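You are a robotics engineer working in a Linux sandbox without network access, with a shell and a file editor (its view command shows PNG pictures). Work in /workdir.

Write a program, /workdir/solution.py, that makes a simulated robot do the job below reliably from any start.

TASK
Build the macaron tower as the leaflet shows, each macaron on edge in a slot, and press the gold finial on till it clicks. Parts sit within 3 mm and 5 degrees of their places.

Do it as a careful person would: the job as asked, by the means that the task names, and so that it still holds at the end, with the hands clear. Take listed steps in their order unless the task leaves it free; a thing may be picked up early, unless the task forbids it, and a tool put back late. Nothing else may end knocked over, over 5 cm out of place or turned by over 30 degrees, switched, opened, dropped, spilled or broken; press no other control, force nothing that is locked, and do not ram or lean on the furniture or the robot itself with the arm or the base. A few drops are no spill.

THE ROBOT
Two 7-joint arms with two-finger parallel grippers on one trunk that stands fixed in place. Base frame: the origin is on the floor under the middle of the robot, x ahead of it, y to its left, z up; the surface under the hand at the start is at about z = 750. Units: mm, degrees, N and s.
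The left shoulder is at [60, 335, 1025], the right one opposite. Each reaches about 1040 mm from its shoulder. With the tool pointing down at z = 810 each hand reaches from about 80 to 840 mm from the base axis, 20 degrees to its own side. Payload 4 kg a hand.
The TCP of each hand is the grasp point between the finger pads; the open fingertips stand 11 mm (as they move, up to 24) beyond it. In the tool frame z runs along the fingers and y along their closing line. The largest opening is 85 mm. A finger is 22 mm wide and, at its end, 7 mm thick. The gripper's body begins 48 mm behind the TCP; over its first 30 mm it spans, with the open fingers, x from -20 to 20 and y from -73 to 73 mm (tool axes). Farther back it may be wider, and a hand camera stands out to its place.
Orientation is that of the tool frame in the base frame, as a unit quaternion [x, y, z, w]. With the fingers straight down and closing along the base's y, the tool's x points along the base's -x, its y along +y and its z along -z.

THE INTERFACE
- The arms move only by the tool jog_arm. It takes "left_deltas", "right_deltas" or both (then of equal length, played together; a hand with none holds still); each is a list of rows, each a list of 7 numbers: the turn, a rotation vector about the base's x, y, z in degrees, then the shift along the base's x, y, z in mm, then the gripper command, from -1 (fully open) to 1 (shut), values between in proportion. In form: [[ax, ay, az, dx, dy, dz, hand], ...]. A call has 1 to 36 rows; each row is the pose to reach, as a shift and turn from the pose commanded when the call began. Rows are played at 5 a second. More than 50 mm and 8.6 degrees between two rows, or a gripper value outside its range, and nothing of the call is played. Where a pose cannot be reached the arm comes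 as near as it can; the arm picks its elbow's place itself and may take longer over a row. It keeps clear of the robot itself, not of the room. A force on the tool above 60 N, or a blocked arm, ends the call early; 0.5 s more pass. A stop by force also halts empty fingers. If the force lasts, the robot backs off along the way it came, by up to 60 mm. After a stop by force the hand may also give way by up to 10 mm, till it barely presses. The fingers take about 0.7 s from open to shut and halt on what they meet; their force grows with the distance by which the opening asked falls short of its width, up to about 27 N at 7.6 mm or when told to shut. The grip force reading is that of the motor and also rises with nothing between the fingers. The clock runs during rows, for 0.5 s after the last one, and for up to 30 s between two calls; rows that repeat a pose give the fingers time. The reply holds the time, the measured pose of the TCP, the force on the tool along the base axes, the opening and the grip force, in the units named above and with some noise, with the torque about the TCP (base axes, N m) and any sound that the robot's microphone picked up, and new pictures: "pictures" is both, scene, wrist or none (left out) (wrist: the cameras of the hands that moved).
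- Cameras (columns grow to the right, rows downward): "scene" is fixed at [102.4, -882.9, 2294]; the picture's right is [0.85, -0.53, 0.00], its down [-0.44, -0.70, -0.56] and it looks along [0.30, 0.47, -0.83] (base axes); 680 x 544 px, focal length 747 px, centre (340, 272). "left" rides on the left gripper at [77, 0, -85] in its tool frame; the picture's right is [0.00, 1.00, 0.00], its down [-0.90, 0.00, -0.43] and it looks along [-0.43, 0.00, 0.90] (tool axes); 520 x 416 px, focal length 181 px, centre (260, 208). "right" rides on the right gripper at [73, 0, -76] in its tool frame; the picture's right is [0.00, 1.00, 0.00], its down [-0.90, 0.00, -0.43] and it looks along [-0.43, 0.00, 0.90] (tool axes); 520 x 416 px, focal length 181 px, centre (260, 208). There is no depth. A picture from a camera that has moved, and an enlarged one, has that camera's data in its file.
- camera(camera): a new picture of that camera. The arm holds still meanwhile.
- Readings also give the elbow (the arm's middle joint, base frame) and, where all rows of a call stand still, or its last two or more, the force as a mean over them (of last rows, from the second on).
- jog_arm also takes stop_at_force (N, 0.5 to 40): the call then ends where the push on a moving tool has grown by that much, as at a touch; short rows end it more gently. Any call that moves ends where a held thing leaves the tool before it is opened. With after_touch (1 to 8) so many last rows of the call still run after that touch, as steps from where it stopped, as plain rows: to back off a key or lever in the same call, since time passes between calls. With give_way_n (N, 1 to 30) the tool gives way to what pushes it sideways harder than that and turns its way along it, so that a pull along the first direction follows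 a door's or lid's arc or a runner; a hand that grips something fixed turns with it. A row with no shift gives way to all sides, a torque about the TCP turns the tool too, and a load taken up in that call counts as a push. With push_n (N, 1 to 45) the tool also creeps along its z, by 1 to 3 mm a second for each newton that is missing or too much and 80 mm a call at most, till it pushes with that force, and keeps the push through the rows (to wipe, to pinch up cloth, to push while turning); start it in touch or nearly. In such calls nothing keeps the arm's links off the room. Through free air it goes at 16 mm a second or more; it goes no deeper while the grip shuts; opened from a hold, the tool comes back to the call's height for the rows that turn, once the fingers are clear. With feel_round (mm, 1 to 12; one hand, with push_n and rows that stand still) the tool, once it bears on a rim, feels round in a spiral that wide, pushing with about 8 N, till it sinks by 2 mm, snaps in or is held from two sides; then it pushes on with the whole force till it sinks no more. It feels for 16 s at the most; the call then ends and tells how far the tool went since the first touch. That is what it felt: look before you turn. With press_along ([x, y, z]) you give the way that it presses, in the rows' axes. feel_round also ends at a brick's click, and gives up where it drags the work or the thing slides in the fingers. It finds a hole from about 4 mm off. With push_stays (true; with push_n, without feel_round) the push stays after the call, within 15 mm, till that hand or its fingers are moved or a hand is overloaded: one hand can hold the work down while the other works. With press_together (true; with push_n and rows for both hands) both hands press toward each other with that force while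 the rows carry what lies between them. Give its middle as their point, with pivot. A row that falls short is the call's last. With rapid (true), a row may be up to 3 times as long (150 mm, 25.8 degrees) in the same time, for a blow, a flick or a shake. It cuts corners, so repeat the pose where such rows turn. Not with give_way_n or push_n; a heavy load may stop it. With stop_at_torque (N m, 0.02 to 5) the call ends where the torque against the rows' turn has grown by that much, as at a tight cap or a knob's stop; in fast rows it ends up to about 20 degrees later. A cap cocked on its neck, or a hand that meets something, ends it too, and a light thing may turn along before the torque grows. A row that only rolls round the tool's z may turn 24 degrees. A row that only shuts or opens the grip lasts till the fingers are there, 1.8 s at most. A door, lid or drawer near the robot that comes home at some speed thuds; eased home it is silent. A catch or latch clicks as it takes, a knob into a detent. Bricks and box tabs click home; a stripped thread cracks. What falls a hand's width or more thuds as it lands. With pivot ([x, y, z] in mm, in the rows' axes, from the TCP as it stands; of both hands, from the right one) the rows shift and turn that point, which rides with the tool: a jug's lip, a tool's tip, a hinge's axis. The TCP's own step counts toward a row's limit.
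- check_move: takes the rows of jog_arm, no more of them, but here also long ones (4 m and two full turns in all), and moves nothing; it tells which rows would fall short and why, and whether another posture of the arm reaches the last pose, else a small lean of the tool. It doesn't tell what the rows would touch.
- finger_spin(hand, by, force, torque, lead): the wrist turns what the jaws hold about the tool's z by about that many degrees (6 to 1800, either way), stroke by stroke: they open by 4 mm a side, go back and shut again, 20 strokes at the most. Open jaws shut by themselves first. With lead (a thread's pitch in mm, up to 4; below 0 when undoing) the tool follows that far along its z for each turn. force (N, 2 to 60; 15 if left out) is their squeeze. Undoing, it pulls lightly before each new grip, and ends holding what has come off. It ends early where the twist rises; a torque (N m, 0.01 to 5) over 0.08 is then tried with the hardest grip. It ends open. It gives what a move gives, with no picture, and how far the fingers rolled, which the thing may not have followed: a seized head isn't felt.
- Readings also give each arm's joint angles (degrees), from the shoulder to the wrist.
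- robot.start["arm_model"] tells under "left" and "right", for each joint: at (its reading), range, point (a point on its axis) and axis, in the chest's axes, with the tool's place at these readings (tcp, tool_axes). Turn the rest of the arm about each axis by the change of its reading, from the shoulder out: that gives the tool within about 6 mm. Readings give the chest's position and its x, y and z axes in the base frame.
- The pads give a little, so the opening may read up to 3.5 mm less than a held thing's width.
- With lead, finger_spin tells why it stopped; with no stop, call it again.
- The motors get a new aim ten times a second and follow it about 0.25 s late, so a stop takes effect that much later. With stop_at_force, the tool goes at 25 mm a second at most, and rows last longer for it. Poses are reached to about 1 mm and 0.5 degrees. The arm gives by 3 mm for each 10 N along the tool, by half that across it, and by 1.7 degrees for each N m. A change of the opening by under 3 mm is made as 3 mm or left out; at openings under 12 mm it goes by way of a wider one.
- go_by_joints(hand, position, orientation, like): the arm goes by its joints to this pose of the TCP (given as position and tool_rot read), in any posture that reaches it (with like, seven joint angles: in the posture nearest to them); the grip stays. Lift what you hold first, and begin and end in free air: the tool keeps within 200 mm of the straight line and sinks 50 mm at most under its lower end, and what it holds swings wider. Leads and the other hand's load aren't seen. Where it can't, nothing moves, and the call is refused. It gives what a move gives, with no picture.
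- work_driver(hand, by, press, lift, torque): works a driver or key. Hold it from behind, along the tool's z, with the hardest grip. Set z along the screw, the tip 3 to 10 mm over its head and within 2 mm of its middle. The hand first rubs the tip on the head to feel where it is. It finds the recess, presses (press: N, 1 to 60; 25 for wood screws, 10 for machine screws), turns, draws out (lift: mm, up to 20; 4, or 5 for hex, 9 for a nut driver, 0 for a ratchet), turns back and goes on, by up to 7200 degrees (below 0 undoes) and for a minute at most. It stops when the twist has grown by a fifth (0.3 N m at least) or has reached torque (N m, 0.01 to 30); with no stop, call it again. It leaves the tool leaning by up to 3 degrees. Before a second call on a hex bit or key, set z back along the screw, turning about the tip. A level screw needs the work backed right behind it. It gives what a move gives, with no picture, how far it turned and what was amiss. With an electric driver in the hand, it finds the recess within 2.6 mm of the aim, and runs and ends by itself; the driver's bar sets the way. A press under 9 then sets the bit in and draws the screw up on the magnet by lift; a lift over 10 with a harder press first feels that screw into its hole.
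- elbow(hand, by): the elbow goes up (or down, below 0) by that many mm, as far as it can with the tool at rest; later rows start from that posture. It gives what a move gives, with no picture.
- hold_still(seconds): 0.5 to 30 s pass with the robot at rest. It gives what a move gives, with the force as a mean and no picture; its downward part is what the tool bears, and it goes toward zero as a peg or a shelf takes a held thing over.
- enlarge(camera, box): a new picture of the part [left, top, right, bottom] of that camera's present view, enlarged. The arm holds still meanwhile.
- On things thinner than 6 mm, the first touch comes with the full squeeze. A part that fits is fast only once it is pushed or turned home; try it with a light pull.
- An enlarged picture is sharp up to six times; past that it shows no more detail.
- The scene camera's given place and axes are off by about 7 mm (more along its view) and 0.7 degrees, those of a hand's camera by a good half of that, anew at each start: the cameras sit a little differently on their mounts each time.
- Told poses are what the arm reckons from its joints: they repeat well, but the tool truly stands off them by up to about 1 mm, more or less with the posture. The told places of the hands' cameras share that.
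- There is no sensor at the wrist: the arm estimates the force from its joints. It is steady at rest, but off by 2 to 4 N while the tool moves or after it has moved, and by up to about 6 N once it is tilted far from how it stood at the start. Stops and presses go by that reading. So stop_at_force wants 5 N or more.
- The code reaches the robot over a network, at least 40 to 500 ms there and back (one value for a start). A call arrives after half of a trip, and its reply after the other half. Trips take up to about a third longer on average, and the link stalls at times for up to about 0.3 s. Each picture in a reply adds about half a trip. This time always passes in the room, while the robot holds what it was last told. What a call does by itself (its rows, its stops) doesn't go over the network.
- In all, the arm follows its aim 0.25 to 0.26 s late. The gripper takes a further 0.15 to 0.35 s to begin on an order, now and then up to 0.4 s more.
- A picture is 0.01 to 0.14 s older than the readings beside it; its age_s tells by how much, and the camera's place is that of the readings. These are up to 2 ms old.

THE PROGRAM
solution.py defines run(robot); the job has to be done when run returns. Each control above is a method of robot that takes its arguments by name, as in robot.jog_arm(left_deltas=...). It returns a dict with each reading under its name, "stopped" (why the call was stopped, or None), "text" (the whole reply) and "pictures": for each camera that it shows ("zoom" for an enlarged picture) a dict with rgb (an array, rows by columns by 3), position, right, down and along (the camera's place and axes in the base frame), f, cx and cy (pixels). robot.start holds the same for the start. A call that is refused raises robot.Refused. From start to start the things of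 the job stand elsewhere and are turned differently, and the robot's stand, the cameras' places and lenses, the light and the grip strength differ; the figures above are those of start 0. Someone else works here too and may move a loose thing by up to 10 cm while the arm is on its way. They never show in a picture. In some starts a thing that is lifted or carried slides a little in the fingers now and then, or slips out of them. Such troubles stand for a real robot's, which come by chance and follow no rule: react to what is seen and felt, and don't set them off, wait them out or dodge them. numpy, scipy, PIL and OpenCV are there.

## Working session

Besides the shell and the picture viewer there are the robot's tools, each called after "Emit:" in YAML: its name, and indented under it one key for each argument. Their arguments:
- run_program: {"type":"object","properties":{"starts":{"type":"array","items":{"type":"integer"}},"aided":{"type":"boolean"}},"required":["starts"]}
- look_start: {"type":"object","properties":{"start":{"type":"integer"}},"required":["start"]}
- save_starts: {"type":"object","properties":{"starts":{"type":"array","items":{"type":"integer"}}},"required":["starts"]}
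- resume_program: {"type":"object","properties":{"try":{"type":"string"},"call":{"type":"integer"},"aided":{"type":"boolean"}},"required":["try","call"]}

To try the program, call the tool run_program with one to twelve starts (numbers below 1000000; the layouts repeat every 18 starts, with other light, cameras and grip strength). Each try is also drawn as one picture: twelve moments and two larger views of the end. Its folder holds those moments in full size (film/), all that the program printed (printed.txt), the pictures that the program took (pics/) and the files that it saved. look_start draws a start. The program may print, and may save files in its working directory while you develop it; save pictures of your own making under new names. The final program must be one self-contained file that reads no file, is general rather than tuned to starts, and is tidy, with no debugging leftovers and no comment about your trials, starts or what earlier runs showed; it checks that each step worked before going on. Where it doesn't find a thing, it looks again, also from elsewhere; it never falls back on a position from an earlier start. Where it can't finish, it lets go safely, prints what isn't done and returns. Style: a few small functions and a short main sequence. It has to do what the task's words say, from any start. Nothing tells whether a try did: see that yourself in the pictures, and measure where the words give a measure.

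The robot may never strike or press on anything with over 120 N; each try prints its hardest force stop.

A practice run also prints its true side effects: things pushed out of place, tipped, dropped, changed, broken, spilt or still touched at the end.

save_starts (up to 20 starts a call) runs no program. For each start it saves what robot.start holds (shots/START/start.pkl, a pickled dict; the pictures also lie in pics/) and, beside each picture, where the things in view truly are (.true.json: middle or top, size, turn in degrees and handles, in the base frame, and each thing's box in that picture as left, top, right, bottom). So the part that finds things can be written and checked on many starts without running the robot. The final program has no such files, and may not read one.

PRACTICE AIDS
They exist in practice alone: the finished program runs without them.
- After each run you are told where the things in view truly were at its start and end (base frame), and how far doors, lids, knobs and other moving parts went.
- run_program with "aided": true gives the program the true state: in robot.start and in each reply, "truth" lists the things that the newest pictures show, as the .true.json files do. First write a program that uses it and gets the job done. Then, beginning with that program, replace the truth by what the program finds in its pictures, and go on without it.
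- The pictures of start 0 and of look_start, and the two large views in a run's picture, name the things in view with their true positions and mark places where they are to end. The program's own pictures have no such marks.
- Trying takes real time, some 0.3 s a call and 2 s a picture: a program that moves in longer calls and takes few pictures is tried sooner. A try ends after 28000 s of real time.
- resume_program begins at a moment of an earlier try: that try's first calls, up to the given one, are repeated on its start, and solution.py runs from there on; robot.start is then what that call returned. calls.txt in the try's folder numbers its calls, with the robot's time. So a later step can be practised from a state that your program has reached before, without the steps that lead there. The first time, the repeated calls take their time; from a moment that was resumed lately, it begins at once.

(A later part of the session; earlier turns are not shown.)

```bash
cd /workdir && cat dev/lg dev/build.sh dev/ed.py; ls runs | tail -12; wc -l runs/026_start2/log.txt; dev/lg 026_start2 100 200 m
```

```text
#!/bin/bash
# lg run from to [m]
awk -v a=$2 -v b=$3 '{n=substr($2,2)+0} n>=a && n<=b' /workdir/runs/$1/log.txt | grep -v ' SEE ' | if [ -z "$4" ]; then grep -v '#[0-9]*     '; else cat; fi | sed -E 's/^[0-9]+s //; s/ +/ /g; s/ cpu [0-9.]+//; s/ q \[[^]]*\] elb -?[0-9]+//; s/ macaron//' | cut -c1-${W:-170}
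#!/bin/bash
cd /workdir; cat src/[a-z]_*.py > solution.py
if [ "$1" != final ]; then cat dev/hooks.py $@ >> solution.py; fi
python3 -c "import ast;ast.parse(open('solution.py').read())" && wc -l solution.py
def sub(fn,a,b):
    fn='/workdir/'+fn
    s=open(fn).read(); assert s.count(a)==1,(fn,s.count(a),a); open(fn,'w').write(s.replace(a,b,1))
def fun(fn,name,new):
    """replace a top-level def/class"""
    import re
    fn='/workdir/'+fn; s=open(fn).read()
    m=re.search(r'^(def|class) '+name+r'\b.*?(?=^\S|\Z)',s,re.S|re.M); assert m,name
    new=new.strip('\n'); open(fn,'w').write(s[:m.start()]+(new+'\n\n\n' if new else '')+s[m.end():])
025_start16
025_start2
025_start5
025_start8
026_start10
026_start12
026_start13
026_start14
026_start16
026_start2
026_start5
026_start8
1094 runs/026_start2/log.txt
#102 go_ l [ 540. 370.9 1070.6] F [0.2, 0.0, 1.5] gap 85.1 0.0 
#114 go_ l [ 369.8 370.2 1080.2] F [1.2, 0.5, 1.3] gap 85.1 0.1 
#115 go_ r [ 540.3 -99.7 1070. ] F [0.3, -0.5, -2.1] gap 85.1 0.1 
#125 go_ r [ 540.1 -370.1 1070.3] F [-1.0, 1.0, -2.1] gap 85.1 0.0 
#126 SURVEY missing []
#126 CHOOSE purple left cost 1.48 seat 0 at [552.2 318.4 780. ] lean 0 camz -0.00 head 1 width 26 depth 1.2
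#127 go_ r [ 370.1 -370.1 1079.7] F [1.3, -0.3, -2.3] gap 85.1 0.0 
#128 go_ l [552.3 317.9 935.2] F [-0.1, 0.9, 1.6] gap 85.1 0.0 
#129 jog l [552.6 319. 877.3] F [0.2, 0.3, 1.0] gap 85.1 0.1 
#130 jog l [552.6 319. 877.4] F [0.0, 0.2, 0.7] gap 40.3 0.0 
#133 jog l [551.4 318.5 842.3] F [0.5, 0.4, 1.8] gap 40.3 0.1 
#134 jog l [551.8 317.8 818.9] F [0.6, 0.9, 0.9] gap 40.3 0.1 9 
#135 jog l [552.5 317.7 802.5] F [0.1, 1.1, 1.1] gap 40.3 0.0 8 
#135 LOWER short 0.1 off [ 0.4 -0.5 0.1 0.1 0.1 -0.1]
#136 jog l [552.5 317.7 802.7] F [0.3, 1.2, 1.4] gap 25.6 4.6 
#137 jog l [552.5 318. 847.8] F [1.6, -0.6, -1.5] gap 25.6 3.7 
#139 FIT check_grip 0.85 59 d [-0.5 0.5 0. 0.9 -0.9 0.8] purple [551.7 318.1 825.1] tilt 89.1 az 89 | err [-1.3 1.1 0.1] tyaw -1.0 ttilt 90
#139 PLAN_DELIVERY None
#139 PLAN_DELIVERY lean 9 camz -0.16 head -29
#140 jog l [552.9 318.2 935.3] F [-0.1, 1.2, 0.9] gap 25.6 4.1 
#141 go_ l [432.7 -16.8 935.3] F [0.4, 1.5, 1.0] gap 25.6 4.2 
#142 jog l [432.9 -16.6 851.9] F [0.9, 1.3, 1.4] gap 25.6 3.9 
#144 FIT check_grip 0.88 58 d [-0.3 0.3 -0. 0.5 -1.3 0.3] purple [428.4 -14.9 829.7] tilt 89.9 az 60 | err [-0.6 1.1 -0.3] tyaw -29.0 ttilt 89
#145 jog l [432.8 -16.4 809.3] F [1.1, 1.6, 1.1] gap 25.6 3.7 9 
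#146 jog l [433.6 -16.4 793. ] F [1.1, 1.0, 1.9] gap 25.6 4.2 8 
#146 LOWER short 0.7 off [ 0.5 -0.2 0.7 -0.2 -0. 0. ]
#147 jog l [433.5 -16.3 792.1] F [0.9, 0.5, 2.2] gap 37.6 0.0 
#148 jog l [433.8 -16.7 837.4] F [0.2, 1.0, 0.0] gap 37.6 0.1 
#148 CHOOSE purple left cost 1.42 seat 0 at [552.1 202.6 780. ] lean 0 camz -0.00 head -3 width 26 depth 1.2
#149 jog l [433.3 -16.4 935. ] F [0.2, 0.6, 1.2] gap 37.6 0.0 
#150 go_ l [552.6 203.3 934.9] F [0.4, -0.5, 1.3] gap 37.6 0.1 
#151 jog l [551.9 201.5 877.4] F [0.1, 0.7, -0.5] gap 37.6 0.0 
#152 jog l [551.8 201.6 877.1] F [0.2, 0.7, -0.4] gap 40.3 0.1 
#155 jog l [551.7 202.6 843. ] F [1.1, 0.4, 1.2] gap 40.3 0.0 
#156 jog l [552. 202.7 819.5] F [-0.7, 1.7, 0.5] gap 40.3 0.2 9 
#157 jog l [552.1 201.9 801.7] F [0.2, 1.6, 1.1] gap 40.3 0.1 8 
#157 LOWER short -0.7 off [ 0.1 -0.5 -0.7 -0.4 -0.1 0. ]
#158 jog l [552.2 201.9 802. ] F [0.3, 1.7, 1.5] gap 25.9 3.8 
#159 jog l [552.1 202.1 847.2] F [1.7, 0.0, 0.0] gap 25.9 3.1 
#161 FIT check_grip 0.88 60 d [ 0. 0.5 0.3 1.1 -0.9 0.6] purple [551.9 202.1 824.9] tilt 88.9 az 89 | err [-1.1 1.1 -0.1] tyaw 0.0 ttilt 90
#161 PLAN_DELIVERY None
#161 PLAN_DELIVERY lean 9 camz -0.15 head -29
#162 jog l [551.9 202.4 935.1] F [0.8, 0.3, -0.5] gap 25.9 3.7 
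#163 go_ l [451.6 72.1 934.8] F [1.5, 1.4, 1.1] gap 25.9 3.7 
#164 jog l [452.3 73.4 852. ] F [0.7, -0.2, 1.6] gap 25.9 3.6 
#166 FIT check_grip 0.87 60 d [ 0.1 0.1 -0.4 0.3 1.1 0.1] purple [448.9 74.6 830.5] tilt 89.7 az 60 | err [-0.1 0.6 0.5] tyaw -29.0 ttilt 89
#167 jog l [451.6 72.9 808.6] F [0.9, 0.5, 2.0] gap 25.9 3.6 9 
#168 jog l [452.7 72.5 792.4] F [-0.6, 1.2, 3.1] gap 25.9 4.1 8 
#168 LOWER short 0.9 off [ 0.5 -0.3 0.9 -0.2 -0.2 0.2]
#169 jog l [452.6 72.6 791.3] F [-0.4, 0.9, 1.6] gap 37.6 0.2 
#170 jog l [452.8 72.6 836.7] F [0.6, 0.3, -1.1] gap 37.6 0.1 
#170 CHOOSE purple left cost 1.48 seat 0 at [626.2 202.3 780. ] lean 0 camz -0.00 head 1 width 26 depth 1.2
#171 jog l [452.4 72.9 935.5] F [1.8, 0.2, 0.9] gap 37.6 0.1 
#172 go_ l [626.1 203.6 934.4] F [1.2, -0.2, 1.1] gap 37.6 0.1 
#173 jog l [625.8 200.5 877.8] F [1.1, 2.3, 1.6] gap 37.6 0.0 
#174 jog l [626.9 201.3 877.7] F [0.5, 1.7, 0.9] gap 40.3 0.2 
#177 jog l [625.2 201.9 842.2] F [0.1, 0.3, 2.1] gap 40.3 0.0 
#178 jog l [625.9 202.1 819.6] F [1.9, 0.6, 2.7] gap 40.3 0.0 9 
#179 jog l [626.9 202. 802.5] F [0.7, 0.4, 2.9] gap 40.3 0.1 8 
#179 LOWER short 0.1 off [ 0.7 -0.2 0.1 -0.1 -0.2 0.1]
#180 jog l [626.9 202.1 802.6] F [0.7, 0.4, 3.3] gap 25.6 3.6 
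#181 jog l [627.1 202. 847.9] F [1.1, 1.8, -0.6] gap 25.6 3.2 
#183 FIT check_grip 0.87 60 d [ 0. 0.2 -0.2 0.6 0.5 0.4] purple [626.4 201.9 825.5] tilt 89.4 az 89 | err [-0.6 0.9 0.5] tyaw 0.0 ttilt 90
#183 PLAN_DELIVERY None
#183 PLAN_DELIVERY lean 10 camz -0.18 head 31
#184 jog l [626.9 201.8 934.7] F [0.9, -0.3, 0.6] gap 25.6 3.4 
#185 go_ l [481. -91.3 934.8] F [2.7, 1.4, 1.6] gap 25.6 3.6 
#186 jog l [481.7 -91. 851.4] F [1.5, 0.5, 0.0] gap 25.6 3.4 
#188 FIT check_grip 0.83 59 d [ 0.2 -0.1 -0.4 -0.2 -0.9 -0.2] purple [477.9 -93.5 829.9] tilt 90.2 az 120 | err [-0.1 0.5 -0.1] tyaw 31.0 ttilt 89
#189 jog l [480.7 -91.4 809.2] F [2.2, -0.1, 1.8] gap 25.6 3.4 9 
#190 jog l [481.3 -91.7 792.4] F [-0.9, -0.8, 5.0] gap 25.9 3.1 8 
#190 LOWER short 0.8 off [ 0.4 -0.1 0.8 -0. -0. 0. ]
#191 jog l [481.5 -91.7 791.4] F [0.0, -1.6, 1.9] gap 37.6 0.0 
#192 jog l [481.2 -91.5 836.7] F [1.4, -0.2, -0.6] gap 37.6 0.0 
#192 TROUBLE the purple does not go in
#192 PRINT Trying again: the purple does not go in.
#193 jog l [481.8 -91.5 935.6] F [0.1, 0.6, 0.2] gap 37.6 0.1 
#194 go_ l [657.4 64.1 983.8] F [0.7, -0.2, 0.6] gap 37.6 0.1 
#196 FIT check_tower 0.87 220 d [-0. 0.2 0. 0. 0. 0. ] base [689.1 49.9 773.6] tilt 0.1 az -105 yaw 165.9 | err [-0.9 0.9 0.6] tyaw -176.0 ttilt 0 dyaw -0.1
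#197 go_ l [ 540. 99.8 1070.1] F [2.0, 1.1, -0.3] gap 37.6 0.0 
```

```bash
cd /workdir && awk '{n=substr($2,2)+0} n>=80 && n<=126' runs/026_start2/log.txt | grep -v '#[0-9]*     ' | sed -E 's/^[0-9]+s //; s/ +/ /g' | cut -c1-170; cat dev/mock.py | head -80
```

```text
#80 FIT check_tower 0.88 220 d [-1.5 0.8 -0.1 0. -0. 0. ] base [689.1 49.6 773.6] tilt 0.1 az -114 yaw 165.8 | err [-0.9 0.6 0.6] tyaw -176.0 ttilt 0 dyaw -0.2
#83 SEE 0.17 208 large tier [687.1 33. 768.8] tilt 0.0 az 124 yaw 53.5 | err [-145.9 -356. 0.8] tyaw 18.0 ttilt 0 dyaw 35.5
#83 SEE 0.72 177 large tier [664.3 44.7 844.6] tilt 0.2 az -37 yaw 40.9 | err [-168.7 -344.3 76.6] tyaw 18.0 ttilt 0 dyaw 22.9
#84 SEE 0.10 196 small tier [591.9 280.9 768.6] tilt 0.0 az -154 yaw 32.1 | err [-262.1 541.9 0.6] tyaw 154.0 ttilt 0 dyaw -31.9
#84 SEE 0.14 196 small tier [594.5 278.2 775.3] tilt 9.9 az -41 yaw 56.3 | err [-259.5 539.2 7.3] tyaw 154.0 ttilt 0 dyaw -7.7
#85 SEE 0.74 90 purple macaron [552.2 318.4 780. ] tilt 90.0 az 91 | err [-0.8 0.4 -0. ] tyaw 0.0 ttilt 90
#86 SEE 0.78 89 purple macaron [552.1 202.6 780. ] tilt 90.0 az 87 | err [-0.9 0.6 0. ] tyaw 0.0 ttilt 90
#87 SEE 0.82 89 purple macaron [626.2 202.3 780. ] tilt 90.0 az 91 | err [-0.8 0.3 0. ] tyaw 0.0 ttilt 90
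#88 SEE 0.65 91 teal macaron [626.6 318.9 780. ] tilt 90.0 az 93 | err [-0.4 0.9 -0. ] tyaw 0.0 ttilt 90
#89 SEE 0.70 89 teal macaron [552.2 260.7 780. ] tilt 90.0 az 92 | err [-0.8 0.7 -0. ] tyaw 0.0 ttilt 90
#90 SEE 0.65 89 white macaron [626.2 261.3 780. ] tilt 90.0 az 96 | err [-0.8 1.3 0. ] tyaw 0.0 ttilt 90
#91 SEE 0.51 75 white macaron [ 587.4 -143.8 770. ] tilt 90.0 az 56 | err [ -0.6 -2.8 -10. ] tyaw -33.0 ttilt 90
#91 SEE 0.82 71 white macaron [ 585.7 -137. 788.6] tilt 92.9 az 58 | err [-2.3 4. 8.6] tyaw -33.0 ttilt 90
#92 SEE 0.32 102 white macaron [904.3 90.2 770. ] tilt 90.0 az -13 | err [ 277.3 -169.8 -10. ] tyaw 0.0 ttilt 90
#92 SEE 0.35 101 white macaron [903.2 91.1 769.6] tilt 89.5 az 140 | err [ 276.2 -168.9 -10.4] tyaw 0.0 ttilt 90
#93 SEE 0.48 107 white macaron [859.3 -54.7 770. ] tilt 90.0 az 127 | err [271.3 86.3 -10. ] tyaw -33.0 ttilt 90
#93 SEE 0.46 104 white macaron [862.6 -55.5 763.5] tilt 97.2 az 130 | err [274.6 85.5 -16.5] tyaw -33.0 ttilt 90
#94 SEE 0.29 97 white macaron [873.5 226. 770. ] tilt 90.0 az 91 | err [246.5 -34. -10. ] tyaw 0.0 ttilt 90
#94 SEE 0.33 94 white macaron [885.1 232.2 771.3] tilt 67.7 az -11 | err [258.1 -27.8 -8.7] tyaw 0.0 ttilt 90
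#95 SEE 0.37 111 white macaron [856. -80.7 770. ] tilt 90.0 az 57 | err [268. 60.3 -10. ] tyaw -33.0 ttilt 90
#95 SEE 0.50 111 white macaron [851.9 -80.9 771.5] tilt 66.1 az 52 | err [263.9 60.1 -8.5] tyaw -33.0 ttilt 90
#96 SEE 0.33 112 white macaron [887.3 -70.5 770. ] tilt 90.0 az 158 | err [299.3 70.5 -10. ] tyaw -33.0 ttilt 90
#96 SEE 0.54 111 white macaron [889.6 -70.4 775.2] tilt 64.9 az 9 | err [301.6 70.6 -4.8] tyaw -33.0 ttilt 90
#97 SEE 0.38 102 white macaron [1021.5 265.3 770. ] tilt 90.0 az 137 | err [394.5 5.3 -10. ] tyaw 0.0 ttilt 90
#97 SEE 0.39 100 white macaron [1024.2 267.1 767.3] tilt 105.5 az 132 | err [397.2 7.1 -12.7] tyaw 0.0 ttilt 90
#98 SEE 0.30 103 white macaron [1019. 290.5 763. ] tilt 0.0 az -120 | err [392. 30.5 -17. ] tyaw 0.0 ttilt 90
#98 SEE 0.35 101 white macaron [1017.4 288.2 768.3] tilt 68.8 az -9 | err [390.4 28.2 -11.7] tyaw 0.0 ttilt 90
#99 SEE 0.09 97 white macaron [889.6 334.7 770. ] tilt 90.0 az 111 | err [262.6 74.7 -10. ] tyaw 0.0 ttilt 90
#99 SEE 0.32 95 white macaron [877. 347.6 763.9] tilt 83.2 az -9 | err [250. 87.6 -16.1] tyaw 0.0 ttilt 90
#100 SEE 0.98 90 finial [526.7 -2.7 764.6] tilt 86.0 az 137
#101 SEE 0.98 66 column [521.8 389.4 776.5] tilt 0.0 az -86 | err [-1.2 1.4 0.5] tyaw 75.0 ttilt 0
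#104 SEE 0.36 59 small tier [701.6 75.9 768.6] tilt 0.0 az -178 yaw 108.7 | err [-152.4 336.9 0.6] tyaw 154.0 ttilt 0 dyaw 44.7
#104 SEE 0.40 52 small tier [707.1 73.6 771.4] tilt 13.3 az 147 yaw 40.2 | err [-146.9 334.6 3.4] tyaw 154.0 ttilt 0 dyaw -23.8
#105 SEE 0.35 112 white macaron [868.9 201.9 770. ] tilt 90.0 az 17 | err [241.9 -58.1 -10. ] tyaw 0.0 ttilt 90
#105 SEE 0.33 113 white macaron [875.3 199.7 764. ] tilt 97.7 az 23 | err [248.3 -60.3 -16. ] tyaw 0.0 ttilt 90
#106 SEE 0.21 90 white macaron [692.1 663.7 770. ] tilt 90.0 az -8 | err [ 65.1 403.7 -10. ] tyaw 0.0 ttilt 90
#106 SEE 0.26 80 white macaron [696. 664.4 766.1] tilt 80.5 az 76 | err [ 69. 404.4 -13.9] tyaw 0.0 ttilt 90
#107 SEE 0.26 89 white macaron [525. 661.1 770. ] tilt 90.0 az -10 | err [-102. 401.1 -10. ] tyaw 0.0 ttilt 90
#107 SEE 0.29 91 white macaron [525. 665.2 766. ] tilt 91.2 az 145 | err [-102. 405.2 -14. ] tyaw 0.0 ttilt 90
#108 SEE 0.26 89 white macaron [598.7 661.9 770. ] tilt 90.0 az -12 | err [-28.3 401.9 -10. ] tyaw 0.0 ttilt 90
#108 SEE 0.29 91 white macaron [598.8 663.4 767.5] tilt 99.2 az 52 | err [-28.2 403.4 -12.5] tyaw 0.0 ttilt 90
#109 SEE 0.21 89 white macaron [632.2 661.2 770. ] tilt 90.0 az -4 | err [ 5.2 401.2 -10. ] tyaw 0.0 ttilt 90
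#109 SEE 0.40 88 white macaron [635.5 667.2 755.6] tilt 51.2 az 92 | err [ 8.5 407.2 -24.4] tyaw 0.0 ttilt 90
#110 SEE 0.18 91 white macaron [397.3 668.6 770. ] tilt 90.0 az 3 | err [-229.7 408.6 -10. ] tyaw 0.0 ttilt 90
#110 SEE 0.18 91 white macaron [397.9 669.4 773.2] tilt 74.7 az 92 | err [-229.1 409.4 -6.8] tyaw 0.0 ttilt 90
#111 SEE 0.38 95 white macaron [974.7 183.5 763. ] tilt 0.0 az -173 | err [347.7 -76.5 -17. ] tyaw 0.0 ttilt 90
#111 SEE 0.43 105 white macaron [968.3 182.3 763.1] tilt 43.0 az 51 | err [341.3 -77.7 -16.9] tyaw 0.0 ttilt 90
#112 SEE 0.39 67 white macaron [735.5 119.1 770. ] tilt 90.0 az 55 | err [ 108.5 -140.9 -10. ] tyaw 0.0 ttilt 90
#112 SEE 0.47 64 white macaron [736.5 118.3 770.5] tilt 87.3 az 54 | err [ 109.5 -141.7 -9.5] tyaw 0.0 ttilt 90
#113 SEE 0.21 92 white macaron [762.5 406.2 770. ] tilt 90.0 az 164 | err [135.5 146.2 -10. ] tyaw 0.0 ttilt 90
#113 SEE 0.31 90 white macaron [752.5 402.1 782.7] tilt 66.1 az -16 | err [125.5 142.1 2.7] tyaw 0.0 ttilt 90
#117 SEE 0.87 196 small tier [ 855.4 -261.2 767.9] tilt 0.0 az -48 yaw 63.7 | err [ 1.4 -0.2 -0.1] tyaw 154.0 ttilt 0 dyaw -0.3
#118 SEE 0.83 87 purple macaron [ 557.3 -189.9 780. ] tilt 90.0 az 56 | err [0.3 0.1 0. ] tyaw -33.0 ttilt 90
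#119 SEE 0.89 88 purple macaron [ 651.3 -180.8 780. ] tilt 90.0 az 57 | err [1.3 0.2 0. ] tyaw -33.0 ttilt 90
#120 SEE 0.76 89 teal macaron [ 526.2 -239.2 780. ] tilt 90.0 az 55 | err [ 1.2 -1.2 -0. ] tyaw -33.0 ttilt 90
#121 SEE 0.81 89 teal macaron [ 620.2 -230.2 780. ] tilt 90.0 az 57 | err [ 1.2 -1.2 -0. ] tyaw -33.0 ttilt 90
#122 SEE 0.76 89 white macaron [ 588.7 -278.4 780. ] tilt 90.0 az 58 | err [ 0.7 -137.4 -0. ] tyaw -33.0 ttilt 90
#123 SEE 0.69 88 white macaron [ 589. -140.9 780. ] tilt 90.0 az 57 | err [1. 0.1 0. ] tyaw -33.0 ttilt 90
#124 SEE 0.79 60 column [ 403. -265. 776.5] tilt 0.0 az -124 | err [ 1. -1. 0.5] tyaw -7.0 ttilt 0
#126 SURVEY missing [] cpu 9.1
#126 CHOOSE purple macaron left cost 1.48 seat 0 at [552.2 318.4 780. ] lean 0 camz -0.00 head 1 width 26 depth 1.2 cpu 1.0
"""flow test: python3 dev/mock.py starts... ; uses solution.py (with hooks)"""
import sys,os,glob,json,pickle
import numpy as np
os.makedirs('/workdir/tmp/mock',exist_ok=True); os.chdir('/workdir/tmp/mock')
G={}; exec(compile(open('/workdir/solution.py').read(),'solution.py','exec'),G); globals().update({k:v for k,v in G.items() if not k.startswith('__') and k!='print'})
def layout(s):
    T={}
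    for fn in glob.glob(f'/workdir/shots/{s}/**/*.true.json',recursive=True):
        J=json.load(open(fn)); J=J if isinstance(J,list) else J['things']
        for t in J: T[t['name'],tuple(t.get('centre',t.get('middle')))]=t
    return list(T.values())
KN={'tower base':BASE,'large tier':LARGE,'small tier':SMALL,'tower column':COLUMN,'tower finial':FINIAL,'purple macaron':PURPLE,'teal macaron':TEAL,'white macaron':WHITE}
class Rb:
    class Refused(Exception): pass
    def __init__(s,n):
        s.start=pickle.load(open(f'/workdir/shots/{n}/start.pkl','rb')); s.r={k:v for k,v in s.start.items() if k not in('pictures','arm_model')}; s.r['stopped']=None; s.r['truth']=layout(n)
        s.cam={}
        for side in('left','right'):
            p=s.start['pictures'][side]; s.cam[side]=inverse(s.pose(side))@frame(np.c_[p['right'],p['down'],p['along']],p['position'])
    def pose(s,side): return frame(Rotation.from_quat(s.r[side+'_tool_rot']).as_matrix(),s.r[side+'_position'])
    def put(s,side,T): s.r[side+'_position']=list(T[:3,3]); s.r[side+'_tool_rot']=list(Rotation.from_matrix(T[:3,:3]).as_quat())
    def go_by_joints(s,hand,position,orientation,like): s.put(hand,frame(Rotation.from_quat(orientation).as_matrix(),position)); return dict(s.r)
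    def jog_arm(s,left_deltas=None,right_deltas=None,**k):
        side='left' if left_deltas else 'right'; rows=np.array(left_deltas or right_deltas); assert len(rows)<=36 and abs(rows[:,6]).max()<=1
        d=np.diff(np.r_[np.zeros((1,7)),rows],axis=0); assert np.linalg.norm(d[:,:3],axis=1).max()<8.6 and np.linalg.norm(d[:,3:6],axis=1).max()<50
        row=rows[-1]; T=nudged(s.pose(side),np.r_[row[3:6],row[:3]]); o=(1-row[6])*42.5
        if o==0 and k.get('stop_at_force')==8: T[2,3]+=9
        s.put(side,T)
        w={6:15,17:26,22:31,24.2:26,38.2:40}.get(round(o,1)); s.r[side+'_finger_gap']=w or o; s.r[side+'_grip_force']=5 if w else 0
        return dict(s.r,**({'heard':'snap'} if k.get('push_n') else {}))
    def pic(s,side):
        T=s.pose(side)@s.cam[side]; return dict(s.start['pictures'][side],position=T[:3,3],right=T[:3,0],down=T[:3,1],along=T[:3,2])
    def camera(s,camera): return dict(s.r,pictures={camera:s.pic(camera)})
    def enlarge(s,camera,box): assert 0<=box[0]<box[2]<=520 and 0<=box[1]<box[3]<=416,box; return dict(s.r,pictures={'zoom':s.pic(camera)})
    def hold_still(s,seconds): return dict(s.r)
for n in map(int,sys.argv[1:]):
    if os.path.exists('log.txt'): os.remove('log.txt')
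    parts=[];racks=[]
    for t in layout(n):
        k=KN.get(t['name']); c=np.array(t['centre'],float)
        if k is BASE: base=Part(BASE,min(resting(BASE,BASE.stances[0],c,t['yaw']-90)@look_alikes(BASE),key=lambda p:p[0,0]))
        elif k in MACARONS: parts.append(Part(k,resting(k,(90,30),c,t['yaw']+90))); racks.append(apply(shift(c*[1,1,0]+760*Z)@turn(Z,t['yaw']),box((-38,38),(-32,32),(0,0))))
        elif k: parts.append(Part(k,resting(k,k.stances[0],c,t['yaw']-90)))
    for k in (WHITE,FINIAL):
        while sum(p.kind is k for p in parts)<LEAFLET.count(k):
            spot=Relief(parts+[base],racks).free_spot(60); parts.append(Part(k,resting(k,k.stances[1],spot,n*50.)))
    def cal(job,arm): arm.grey=np.ones(3,np.float32); return base
    def stock(job,arm): job.loose=parts; job.racks=racks
    G['calibrate']=cal; G['take_stock']=stock; G['_fit']=lambda v,k,p,s,a=None:(p,.9)
    G['run'](Rb(n)); L=open('log.txt').read()
    print(n,'calls',G['_S']['n'],'picks',L.count('CHOOSE'),'troubles',L.count('TROUBLE'),L[L.find('Traceback'):][-600:] if 'Traceback' in L else ''); G['_S']['n']=0; G['_S']['fits']=[]
```

```bash
cd /workdir && for s in 2 5 8 10 13 14 16; do echo "== $s"; grep -E 'SEE 0.[6-9].*(large|small) tier' runs/026_start$s/log.txt | head -3 | cut -c1-150; grep TROUBLE runs/026_start$s/log.txt | head -5; done
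```

```text
== 2
128s #83 SEE 0.72 177 large tier [664.3  44.7 844.6] tilt 0.2 az -37 yaw 40.9 | err [-168.7 -344.3   76.6] tyaw 18.0 ttilt 0 dyaw 22.9
154s #117 SEE 0.87 196 small tier [ 855.4 -261.2  767.9] tilt 0.0 az -48 yaw 63.7 | err [ 1.4 -0.2 -0.1] tyaw 154.0 ttilt 0 dyaw -0.3
273s #199 SEE 0.73 179 large tier [664.2  44.4 844.3] tilt 0.2 az -35 yaw 40.7 | err [-168.8 -344.6   76.3] tyaw 18.0 ttilt 0 dyaw 22.7
262s #192 TROUBLE the purple macaron does not go in
400s #296 TROUBLE the purple macaron slipped out of the fingers
600s #450 TROUBLE the purple macaron does not go in
749s #570 TROUBLE the purple macaron does not go in
900s #688 TROUBLE the purple macaron does not go in
== 5
124s #83 SEE 0.75 175 large tier [631.1   5.  842.8] tilt 0.2 az -33 yaw 20.2 | err [-175.9 -352.    74.8] tyaw 156.0 ttilt 0 dyaw 44.2
147s #112 SEE 0.93 70 small tier [ 775.2 -358.6  768.7] tilt 0.0 az 147 yaw 30.7 | err [1.2 0.4 0.7] tyaw 1.0 ttilt 0 dyaw -0.3
267s #195 SEE 0.76 175 large tier [631.1   4.6 842.6] tilt 0.2 az -118 yaw 78.1 | err [-175.9 -352.4   74.6] tyaw 156.0 ttilt 0 dyaw 12.1
257s #188 TROUBLE the purple macaron does not go in
407s #306 TROUBLE the purple macaron does not go in
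550s #421 TROUBLE the purple macaron does not go in
705s #535 TROUBLE the purple macaron does not go in
855s #650 TROUBLE the purple macaron does not go in
== 8
122s #83 SEE 0.73 179 large tier [674.6  34.1 843.2] tilt 0.2 az -161 yaw -6.1 | err [  88.6 -441.9   75.2] tyaw 12.0 ttilt 0 dyaw -18.1
140s #104 SEE 0.85 196 small tier [ 883.  -276.8  767.1] tilt 0.1 az -59 yaw 127.6 | err [-1.  -1.8 -0.9] tyaw 98.0 ttilt 0 dyaw -0.4
254s #182 SEE 0.73 181 large tier [675.1  34.2 842.9] tilt 0.3 az -157 yaw 83.9 | err [  89.1 -441.8   74.9] tyaw 12.0 ttilt 0 dyaw -18.1
243s #175 TROUBLE the purple macaron does not go in
379s #283 TROUBLE the purple macaron does not go in
522s #391 TROUBLE the purple macaron does not go in
668s #499 TROUBLE the purple macaron does not go in
786s #602 TROUBLE the purple macaron slipped out of the fingers
== 10
122s #83 SEE 0.68 174 large tier [692.2  41.4 842.9] tilt 0.2 az -178 yaw 90.6 | err [-141.8 -344.6   74.9] tyaw -86.0 ttilt 0 dyaw -3.4
134s #105 SEE 0.89 48 small tier [725.1  81.3 766.3] tilt 26.8 az -116 yaw 48.7 | err [-124.9  411.3   -1.7] tyaw -143.0 ttilt 0 dyaw 41.7
243s #188 SEE 0.70 179 large tier [692.1  41.8 842.8] tilt 0.2 az -171 yaw 0.5 | err [-141.9 -344.2   74.8] tyaw -86.0 ttilt 0 dyaw -3.5
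234s #181 TROUBLE stopped in row 3 (left hand): the held thing left the tool; the commanded pose is now the measured one
412s #327 TROUBLE the purple macaron does not go in
555s #453 TROUBLE stopped in row 3 (right hand): the held thing left the tool; the commanded pose is now the measured one
751s #611 TROUBLE the purple macaron does not go in
865s #714 TROUBLE stopped in row 3 (left hand): the held thing left the tool; the commanded pose is now the measured one
== 13
124s #83 SEE 0.69 177 large tier [693.8  40.8 843.4] tilt 0.2 az 128 yaw 51.6 | err [ -75.2 -223.2   75.4] tyaw -73.0 ttilt 0 dyaw 34.6
124s #84 SEE 0.99 93 small tier [ 801.3 -151.4  768.6] tilt 0.0 az 145 yaw 83.2 | err [ 1.3 -0.4  0.6] tyaw 173.0 ttilt 0 dyaw 0.2
184s #139 SEE 0.70 179 large tier [693.9  40.3 843.6] tilt 0.2 az 134 yaw 45.0 | err [ -75.1 -223.7   75.6] tyaw -73.0 ttilt 0 dyaw 28.0
173s #132 TROUBLE stopped in row 3 (left hand): the held thing left the tool; the commanded pose is now the measured one
269s #212 TROUBLE the fingers missed the purple macaron
332s #274 TROUBLE the purple macaron slipped out of the fingers
481s #396 TROUBLE stopped in row 3 (left hand): the held thing left the tool; the commanded pose is now the measured one
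582s #485 TROUBLE the purple macaron slipped out of the fingers
== 14
121s #83 SEE 0.73 177 large tier [664.8  84.9 843.9] tilt 0.0 az 179 yaw 22.2 | err [-130.2 -284.1   75.9] tyaw -93.0 ttilt 0 dyaw 25.2
145s #119 SEE 0.88 196 small tier [ 859.1 -227.8  767.2] tilt 0.0 az 6 yaw 75.9 | err [ 0.1 -0.8 -0.8] tyaw 166.0 ttilt 0 dyaw -0.1
261s #198 SEE 0.74 178 large tier [664.7  84.8 844.3] tilt 0.1 az -42 yaw 72.2 | err [-130.3 -284.2   76.3] tyaw -93.0 ttilt 0 dyaw -14.8
251s #191 TROUBLE the purple macaron does not go in
393s #307 TROUBLE the purple macaron does not go in
458s #369 TROUBLE stopped in row 3 (right hand): the held thing left the tool; the commanded pose is now the measured one
631s #487 TROUBLE the purple macaron does not go in
727s #569 TROUBLE stopped in row 3 (right hand): the held thing left the tool; the commanded pose is now the measured one
== 16
120s #83 SEE 0.73 177 large tier [619.   87.5 843.6] tilt 0.4 az -77 yaw 88.6 | err [-177.  -398.5   75.6] tyaw 113.0 ttilt 0 dyaw -24.4
144s #119 SEE 0.87 156 small tier [ 788.1 -287.1  769.1] tilt 0.0 az 157 yaw 93.9 | err [ 1.1 -1.1  1.1] tyaw -176.0 ttilt 0 dyaw -0.1
259s #199 SEE 0.74 178 large tier [618.8  87.2 843.5] tilt 0.4 az -66 yaw 88.7 | err [-177.2 -398.8   75.5] tyaw 113.0 ttilt 0 dyaw -24.3
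249s #192 TROUBLE the purple macaron does not go in
398s #310 TROUBLE the purple macaron does not go in
546s #426 TROUBLE the purple macaron does not go in
726s #574 TROUBLE the purple macaron does not go in
871s #690 TROUBLE the purple macaron does not go in
```

```bash
cd /workdir && for s in 2 8 10 13 14 16; do echo "== $s"; grep -B5 -E 'TROUBLE.*(slipped|left the tool)' runs/026_start$s/log.txt | grep -v SEE | sed -E 's/^[0-9]+s //; s/ +/ /g; s/ cpu [0-9.]+//; s/ q \[[^]]*\] elb -?[0-9]+//; s/ macaron//' | cut -c1-150 | head -22; done
```

```text
== 2
#293 jog l [446.3 77.8 799.3] F [0.5, 1.3, 1.1] gap 54.4 0.0 9 
#294 jog l [447.8 78.4 781.6] F [0.5, 1.6, 2.3] gap 54.4 0.2 8 
#294 LOWER short -0.3 off [ 0.7 0.1 -0.3 0.2 -0. -0. ]
#295 jog l [448.1 78.4 781.4] F [0.6, 1.8, 2.0] gap 37.6 1.5 
#296 jog l [448. 78.3 791.1] F [1.1, 0.7, -0.9] gap 40.0 0.0 stopped in row 1 (left hand): the held thing left the tool; the commanded pose is now the
#296 TROUBLE the purple slipped out of the fingers
== 8
#599 jog r [708.3 -34.4 810. ] F [-0.4, 1.2, 0.2] gap 39.6 2.8 9 
#600 jog r [708.6 -33.4 796.1] F [-1.0, 1.1, 4.2] gap 40.4 16.5 8 
#600 LOWER short 3.3 off [ 0.6 1.2 3.3 0.2 -0.3 -0.3]
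#601 jog r [708.3 -34.6 812.8] F [-0.3, 0.0, -0.6] gap 38.4 24.2 
#602 jog r [708. -34.9 818.9] F [-0.1, 0.2, -1.0] gap 38.8 0.2 stopped in row 2 (right hand): the held thing left the tool; the commanded pose is now 
#602 TROUBLE the purple slipped out of the fingers
== 10
#178 jog l [655.2 215.1 842.1] F [1.6, -0.9, 0.4] gap 38.2 0.1 
#179 jog l [654.6 215.9 819.5] F [1.8, 0.0, 0.5] gap 38.2 0.1 9 
#180 jog l [654.9 215.4 802.7] F [0.6, 0.9, 1.4] gap 38.2 0.0 8 
#180 LOWER short 0.3 off [-0.1 0. 0.3 -0.1 -0.1 -0.1]
#181 jog l [654.6 215.4 801.5] F [0.7, 1.0, 1.8] gap 22.6 29.7 stopped in row 3 (left hand): the held thing left the tool; the commanded pose is now t
#181 TROUBLE stopped in row 3 (left hand): the held thing left the tool; the commanded pose is now the measured one
--
#450 jog r [537.6 -37.2 821.7] F [-0.6, -0.7, 1.0] gap 54.2 0.1 
#451 jog r [537.5 -38. 799.7] F [-1.4, 0.0, 1.3] gap 54.2 0.0 9 
#452 jog r [537. -37.8 782.1] F [-1.0, 1.0, 2.3] gap 54.2 0.0 8 
#452 LOWER short -0.1 off [-0.3 -0.2 -0.1 0. -0. 0. ]
#453 jog r [537. -37.8 782.6] F [-1.1, 1.0, 2.2] gap 37.8 0.1 stopped in row 3 (right hand): the held thing left the tool; the commanded pose is now t
#453 TROUBLE stopped in row 3 (right hand): the held thing left the tool; the commanded pose is now the measured one
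--
#711 jog l [453.7 -4.1 822.3] F [-0.2, -0.1, -0.1] gap 54.2 0.0 
#712 jog l [453.5 -4.4 799.3] F [0.8, -1.1, 0.7] gap 54.2 0.0 9 
#713 jog l [454.2 -4.4 782.2] F [1.2, -0.7, 0.6] gap 54.2 0.1 8 
#713 LOWER short 0.0 off [ 0.4 -0.2 0. 0.2 -0.3 -0.2]
#714 jog l [454.2 -4.3 782.5] F [1.1, -0.2, 0.2] gap 37.8 0.1 stopped in row 3 (left hand): the held thing left the tool; the commanded pose is now th
#714 TROUBLE stopped in row 3 (left hand): the held thing left the tool; the commanded pose is now the measured one
== 13
#129 jog l [498.7 236.6 842.3] F [-0.7, -2.2, 2.6] gap 40.6 0.2 
#130 jog l [498.7 237.1 819.6] F [0.0, -1.7, 0.8] gap 40.6 0.1 9 
#131 jog l [499. 236.4 801.7] F [-0.5, -1.9, 1.8] gap 40.6 0.1 8 
#131 LOWER short -0.7 off [ 0.3 -0.3 -0.7 0.1 0.2 -0.2]
#132 jog l [499. 236.4 801.9] F [-0.4, -1.8, 1.8] gap 27.7 0.0 stopped in row 3 (left hand): the held thing left the tool; the commanded pose is now t
#132 TROUBLE stopped in row 3 (left hand): the held thing left the tool; the commanded pose is now the measured one
--
#271 jog l [488. 122. 847.2] F [-0.2, -0.5, -0.5] gap 25.0 1.2 
#273 FIT check_grip 0.86 58 d [-0.5 0. -0.3 0.3 -0.3 0.1] purple [487.9 122. 825.3] tilt 89.7 az 85 | err [-0.1 -0. 0.3] tyaw -5.0 ttilt 90
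#273 PLAN_DELIVERY None
#273 PLAN_DELIVERY lean 1 camz 0.01 head -50
#274 jog l [488.4 121.8 935.6] F [-0.9, -0.9, 0.5] gap 25.0 0.7 
#274 TROUBLE the purple slipped out of the fingers
--
#393 jog l [446.6 -5.8 821.7] F [-1.3, -1.7, 0.5] gap 54.2 0.2 
#394 jog l [446.9 -5.1 799.3] F [-0.2, -2.1, 1.2] gap 54.2 0.1 9 
#395 jog l [446.3 -6.8 782.4] F [-0.8, -1.1, 1.4] gap 54.2 0.1 8 
#395 LOWER short 0.1 off [-0.6 -0.9 0.1 -0.2 -0.3 -0.2]
#396 jog l [446.5 -6.9 782.9] F [-1.4, -0.6, 1.6] gap 37.8 0.1 stopped in row 3 (left hand): the held thing left the tool; the commanded pose is now t
#396 TROUBLE stopped in row 3 (left hand): the held thing left the tool; the commanded pose is now the measured one
--
#482 jog l [450.7 -1.6 788.2] F [-1.1, -1.5, 1.9] gap 53.8 0.1 9 
== 14
#366 jog r [506.4 72.2 821.9] F [-0.3, 0.7, 0.5] gap 54.3 0.0 
#367 jog r [507. 72.8 799.8] F [0.9, 0.8, 0.9] gap 54.3 0.1 9 
#368 jog r [506.7 72. 781.8] F [0.6, 0.5, 1.7] gap 54.3 0.1 8 
#368 LOWER short -0.4 off [-0.1 -0.3 -0.4 0.1 -0.1 -0.2]
#369 jog r [506.8 72. 782.2] F [0.6, 0.4, 1.8] gap 48.0 0.1 stopped in row 3 (right hand): the held thing left the tool; the commanded pose is now the
#369 TROUBLE stopped in row 3 (right hand): the held thing left the tool; the commanded pose is now the measured one
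--
#566 jog r [445.2 -1.9 821.7] F [0.1, -0.6, 0.3] gap 54.3 0.1 
#567 jog r [445.6 -2.5 799. ] F [0.1, 1.1, -0.2] gap 54.3 0.0 9 
#568 jog r [445. -2.7 782.2] F [0.0, 1.3, 2.4] gap 54.3 0.0 8 
#568 LOWER short -0.1 off [-0.3 -0.2 -0.1 0.3 0. -0.1]
#569 jog r [445. -2.5 782.5] F [0.8, 1.2, 2.7] gap 38.7 22.2 stopped in row 3 (right hand): the held thing left the tool; the commanded pose is now th
#569 TROUBLE stopped in row 3 (right hand): the held thing left the tool; the commanded pose is now the measured one
--
#869 jog l [447.3 -8.9 799.6] F [1.1, 0.3, 1.2] gap 54.3 0.1 9 
#870 jog l [446.5 -7.4 782.4] F [0.8, -0.2, -0.6] gap 54.3 0.0 8 
#870 LOWER short 0.1 off [-0.4 0.8 0.1 -0. -0.1 0.3]
#871 jog l [446.6 -7.5 782.6] F [0.9, -0.2, 0.1] gap 39.6 1.9 
#872 jog l [447.2 -7.4 826.9] F [1.7, 1.5, 1.2] gap 38.5 0.0 stopped in row 5 (left hand): the held thing left the tool; the commanded pose is now the
#872 TROUBLE the purple slipped out of the fingers
#872 PRINT Trying again: the purple slipped out of the fingers.
#872 TROUBLE the purple slipped out of the fingers
== 16
```

```bash
cd /workdir && dev/lg 026_start10 170 181 m; echo; dev/lg 026_start13 120 132 m;  grep -E 'SEE' runs/026_start13/log.txt | grep -E '#12[6-9]|#13[0-2]' | cut -c1-150; echo; dev/lg 026_start10 440 453 m; grep -E 'SEE' runs/026_start10/log.txt | grep -E '#44[0-9]' | cut -c1-150; cat runs/026_start13/calls.txt | sed -n '128,134p' | cut -c1-250
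```

```text
#170 jog l [490.3 71.2 791.8] F [0.3, 0.6, 0.0] gap 38.2 0.1 
#171 jog l [489.7 71.8 837. ] F [-0.6, 0.5, 0.6] gap 38.2 0.0 
#171 CHOOSE purple left cost 1.41 seat 0 at [655.4 215.3 780. ] lean 0 camz -0.00 head 14 width 26 depth 1.2
#172 jog l [490. 71.6 935.4] F [-0.4, 0.0, -0.8] gap 38.2 0.2 
#173 go_ l [655.3 215.3 934.6] F [-0.5, -0.9, 0.0] gap 38.2 0.1 
#174 jog l [655.5 215.4 877.8] F [-0.2, 0.6, -0.2] gap 38.2 0.1 
#175 jog l [655.5 215.3 878. ] F [-0.2, 0.4, -0.1] gap 38.2 0.1 
#178 jog l [655.2 215.1 842.1] F [1.6, -0.9, 0.4] gap 38.2 0.1 
#179 jog l [654.6 215.9 819.5] F [1.8, 0.0, 0.5] gap 38.2 0.1 9 
#180 jog l [654.9 215.4 802.7] F [0.6, 0.9, 1.4] gap 38.2 0.0 8 
#180 LOWER short 0.3 off [-0.1 0. 0.3 -0.1 -0.1 -0.1]
#181 jog l [654.6 215.4 801.5] F [0.7, 1.0, 1.8] gap 22.6 29.7 stopped in row 3 (left hand): the held thing left the tool; the commanded pose is now the measured one {'st
#181 TROUBLE stopped in row 3 (left hand): the held thing left the tool; the commanded pose is now the measured one
#181 PRINT Trying again: stopped in row 3 (left hand): the held thing left the tool; the commanded pose is now the measured one.

#121 go_ r [ 539.9 -370.4 1069.7] F [1.3, -0.4, 0.0] gap 85.0 0.0 
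#122 SURVEY missing []
#122 CHOOSE purple left cost 1.53 seat 0 at [498.7 236.7 780. ] lean 0 camz -0.00 head -3 width 26 depth 1.2
#123 go_ r [ 369.8 -369.5 1079.9] F [0.4, 0.9, 0.1] gap 85.0 0.2 
#124 go_ l [498.9 236.3 934.9] F [0.3, -1.3, 1.0] gap 85.0 0.1 
#125 jog l [498.2 237.1 877.7] F [0.6, -0.6, 1.3] gap 85.0 0.1 
#126 jog l [498.1 237.1 877.7] F [0.4, -0.6, 1.2] gap 40.6 0.0 
#129 jog l [498.7 236.6 842.3] F [-0.7, -2.2, 2.6] gap 40.6 0.2 
#130 jog l [498.7 237.1 819.6] F [0.0, -1.7, 0.8] gap 40.6 0.1 9 
#131 jog l [499. 236.4 801.7] F [-0.5, -1.9, 1.8] gap 40.6 0.1 8 
#131 LOWER short -0.7 off [ 0.3 -0.3 -0.7 0.1 0.2 -0.2]
#132 jog l [499. 236.4 801.9] F [-0.4, -1.8, 1.8] gap 27.7 0.0 stopped in row 3 (left hand): the held thing left the tool; the commanded pose is now the measured one {'st
#132 TROUBLE stopped in row 3 (left hand): the held thing left the tool; the commanded pose is now the measured one
#132 PRINT Trying again: stopped in row 3 (left hand): the held thing left the tool; the commanded pose is now the measured one.
164s #128 SEE 0.87 86 purple macaron [498.7 236.7 780. ] tilt 90.0 az 85 | err [ 0.7 -0.3  0. ] tyaw -5.0 ttilt 90

#440 jog r [451. -5.2 799.6] F [-0.5, 1.1, 0.6] gap 25.7 4.6 9 
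#441 jog r [451.5 -5.4 783.7] F [0.2, 0.4, 4.1] gap 25.7 4.0 8 
#441 LOWER short 0.8 off [ 0.5 0.3 0.8 -0.2 0.2 -0. ]
#442 jog r [451.2 -5.8 783.1] F [0.1, 0.3, 1.9] gap 37.4 0.1 
#443 jog r [451.2 -5.5 828.1] F [-0.6, 0.5, -1.1] gap 37.4 0.1 
#443 CHOOSE purple right cost 1.20 seat 0 at [535.7 -34.5 770. ] lean 10 camz -0.17 head -60 width 40 depth 10.0
#444 jog r [450.8 -5.5 935.1] F [-0.7, 0.3, 0.3] gap 37.4 0.0 
#445 go_ r [542.3 -44.9 935.2] F [-2.2, 0.9, 0.2] gap 37.4 0.1 
#446 jog r [540.6 -44.1 855.8] F [-0.5, -0.1, 1.6] gap 37.4 0.0 
#447 jog r [540.6 -44.1 856. ] F [-0.6, -0.2, 1.6] gap 54.2 0.1 
#450 jog r [537.6 -37.2 821.7] F [-0.6, -0.7, 1.0] gap 54.2 0.1 
#451 jog r [537.5 -38. 799.7] F [-1.4, 0.0, 1.3] gap 54.2 0.0 9 
#452 jog r [537. -37.8 782.1] F [-1.0, 1.0, 2.3] gap 54.2 0.0 8 
#452 LOWER short -0.1 off [-0.3 -0.2 -0.1 0. -0. 0. ]
#453 jog r [537. -37.8 782.6] F [-1.1, 1.0, 2.2] gap 37.8 0.1 stopped in row 3 (right hand): the held thing left the tool; the commanded pose is now the measured one {'st
#453 TROUBLE stopped in row 3 (right hand): the held thing left the tool; the commanded pose is now the measured one
#453 PRINT Trying again: stopped in row 3 (right hand): the held thing left the tool; the commanded pose is now the measured one.
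547s #449 SEE 0.87 87 purple macaron [536.2 -35.8 770. ] tilt 90.0 az 121 | err [ 0.2 -0.8  0. ] tyaw 31.0 ttilt 90
128 164.3 s enlarge
129 165.7 s jog_arm
130 167.4 s jog_arm
131 170.1 s jog_arm
132 172.6 s jog_arm
133 174.4 s jog_arm
134 178.1 s go_by_joints
```

```bash
cd /workdir && grep -E 'left the tool' runs/026_start*/log.txt | grep -v -E 'TROUBLE|PRINT' | sed -E 's/q \[.*elb -?[0-9]+//; s/the commanded pose is now the measured one//; s/ +/ /g' | cut -c6-300; ls runs/026_start13/pics | head -80 | tr '\n' ' '; cat dev/rp.py
```

```text
026_start10/log.txt:234s #181 jog l [654.6 215.4 801.5] F [0.7, 1.0, 1.8] gap 22.6 29.7 stopped in row 3 (left hand): the held thing left the tool; {'stopped in row 3 (left hand)': 'the held thing left the tool; the commanded pose is now the measured one'} 
026_start10/log.txt:555s #453 jog r [537. -37.8 782.6] F [-1.1, 1.0, 2.2] gap 37.8 0.1 stopped in row 3 (right hand): the held thing left the tool; {'stopped in row 3 (right hand)': 'the held thing left the tool; the commanded pose is now the measured one'} 
026_start10/log.txt:865s #714 jog l [454.2 -4.3 782.5] F [1.1, -0.2, 0.2] gap 37.8 0.1 stopped in row 3 (left hand): the held thing left the tool; {'stopped in row 3 (left hand)': 'the held thing left the tool; the commanded pose is now the measured one'} 
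026_start13/log.txt:173s #132 jog l [499. 236.4 801.9] F [-0.4, -1.8, 1.8] gap 27.7 0.0 stopped in row 3 (left hand): the held thing left the tool; {'stopped in row 3 (left hand)': 'the held thing left the tool; the commanded pose is now the measured one'} 
026_start13/log.txt:481s #396 jog l [446.5 -6.9 782.9] F [-1.4, -0.6, 1.6] gap 37.8 0.1 stopped in row 3 (left hand): the held thing left the tool; {'stopped in row 3 (left hand)': 'the held thing left the tool; the commanded pose is now the measured one'} 
026_start13/log.txt:799s #680 jog r [532.7 -36.3 782.6] F [0.1, 0.4, 0.9] gap 38.2 0.0 stopped in row 3 (right hand): the held thing left the tool; {'stopped in row 3 (right hand)': 'the held thing left the tool; the commanded pose is now the measured one'} 
026_start14/log.txt:458s #369 jog r [506.8 72. 782.2] F [0.6, 0.4, 1.8] gap 48.0 0.1 stopped in row 3 (right hand): the held thing left the tool; {'stopped in row 3 (right hand)': 'the held thing left the tool; the commanded pose is now the measured one'} 
026_start14/log.txt:727s #569 jog r [445. -2.5 782.5] F [0.8, 1.2, 2.7] gap 38.7 22.2 stopped in row 3 (right hand): the held thing left the tool; {'stopped in row 3 (right hand)': 'the held thing left the tool; the commanded pose is now the measured one'} 
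026_start14/log.txt:1101s #872 jog l [447.2 -7.4 826.9] F [1.7, 1.5, 1.2] gap 38.5 0.0 stopped in row 5 (left hand): the held thing left the tool; {'stopped in row 5 (left hand)': 'the held thing left the tool; the commanded pose is now the measured one'} 
026_start2/log.txt:400s #296 jog l [448. 78.3 791.1] F [1.1, 0.7, -0.9] gap 40.0 0.0 stopped in row 1 (left hand): the held thing left the tool; {'stopped in row 1 (left hand)': 'the held thing left the tool; the commanded pose is now the measured one'} 
026_start8/log.txt:786s #602 jog r [708. -34.9 818.9] F [-0.1, 0.2, -1.0] gap 38.8 0.2 stopped in row 2 (right hand): the held thing left the tool; {'stopped in row 2 (right hand)': 'the held thing left the tool; the commanded pose is now the measured one'} 
000_left.json 000_left.png 000_right.json 000_right.png 000_scene.json 000_scene.png 005_left.json 005_left.png 006_zoom.json 006_zoom.png 010_left.json 010_left.png 011_zoom.json 011_zoom.png 012_zoom.json 012_zoom.png 017_left.json 017_left.png 018_zoom.json 018_zoom.png 019_zoom.json 019_zoom.png 024_left.json 024_left.png 025_zoom.json 025_zoom.png 026_zoom.json 026_zoom.png 030_left.json 030_left.png 031_zoom.json 031_zoom.png 032_zoom.json 032_zoom.png 034_left.json 034_left.png 035_zoom.json 035_zoom.png 036_zoom.json 036_zoom.png 040_left.json 040_left.png 041_zoom.json 041_zoom.png 042_zoom.json 042_zoom.png 043_left.json 043_left.png 044_zoom.json 044_zoom.png 049_right.json 049_right.png 050_zoom.json 050_zoom.png 054_right.json 054_right.png 055_zoom.json 055_zoom.png 056_zoom.json 056_zoom.png 061_right.json 061_right.png 062_zoom.json 062_zoom.png 063_zoom.json 063_zoom.png 068_right.json 068_right.png 069_zoom.json 069_zoom.png 070_zoom.json 070_zoom.png 074_right.json 074_right.png 075_zoom.json 075_zoom.png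 076_zoom.json 076_zoom.png 078_right.json 078_right.png exec(open('/workdir/dev/t1.py').read())
from PIL import Image
KINDS={k.name:k for k in LEAFLET}
def load(run): 
    F=pickle.load(open(f'/workdir/runs/{run}/fits.pkl','rb'))
    for f in F: f['run']=run
    return F
def hidden(f):
    h=[apply(f['tool'],box(*s)) for s in hand_boxes(f['gap'],f['gap'])[:6]]+[apply(f['tool'],box((-40,24),(-45,45),(-75,-45)))]
    if f['held'] and f['masked']: h+=[apply(f['tool']@f['held'][1],b) for b in KINDS[f['held'][0]].solids]
    return h
IDX={}
def key(c): return tuple(np.r_[c['position'],c['cx'],c['cy'],c['f']])
def mk(f):
    import json
    if f['run'] not in IDX: IDX[f['run']]={key(json.load(open(j))):j[:-4]+'png' for j in glob.glob(f"/workdir/runs/{f['run']}/pics/*.json") if 'scene' not in j and 'true' not in j}
    K=min(IDX[f['run']],key=lambda k:np.abs(np.array(k)-key(f['picture'])).sum())
    rgb=np.array(Image.open(IDX[f['run']][K]).convert('RGB'))
    return View(dict(f['picture'],rgb=rgb),f['eye'],f['grey'],hidden(f)),rgb
def show(fs,cols=3,scale=1,refit=False,maps=None):
    ims=[]
    for f in fs:
        v,rgb=mk(f); k=KINDS[f['kind']]; T,s=fit(v,k,f['guess'],f['spreads'],f['axes']) if refit else (f['pose'],f['share'])
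        ims.append(draw(v,k,T,rgb,f"{f['run'][4:]} #{f['n']} {f['who']} {s:.2f}"))
        if maps: ims.append(np.dstack([np.uint8(np.clip(v.maps[k.colour],0,1)*255)]*3))
    savegrid(ims,cols,scale=scale)
if __name__=='__main__' and len(sys.argv)>2:
    F=load(sys.argv[1]); show([f for f in F if f['who']!='wide' and str(f['n']) in sys.argv[2].split(',')],int(sys.argv[3]) if len(sys.argv)>3 else 3,maps=len(sys.argv)>4)
```

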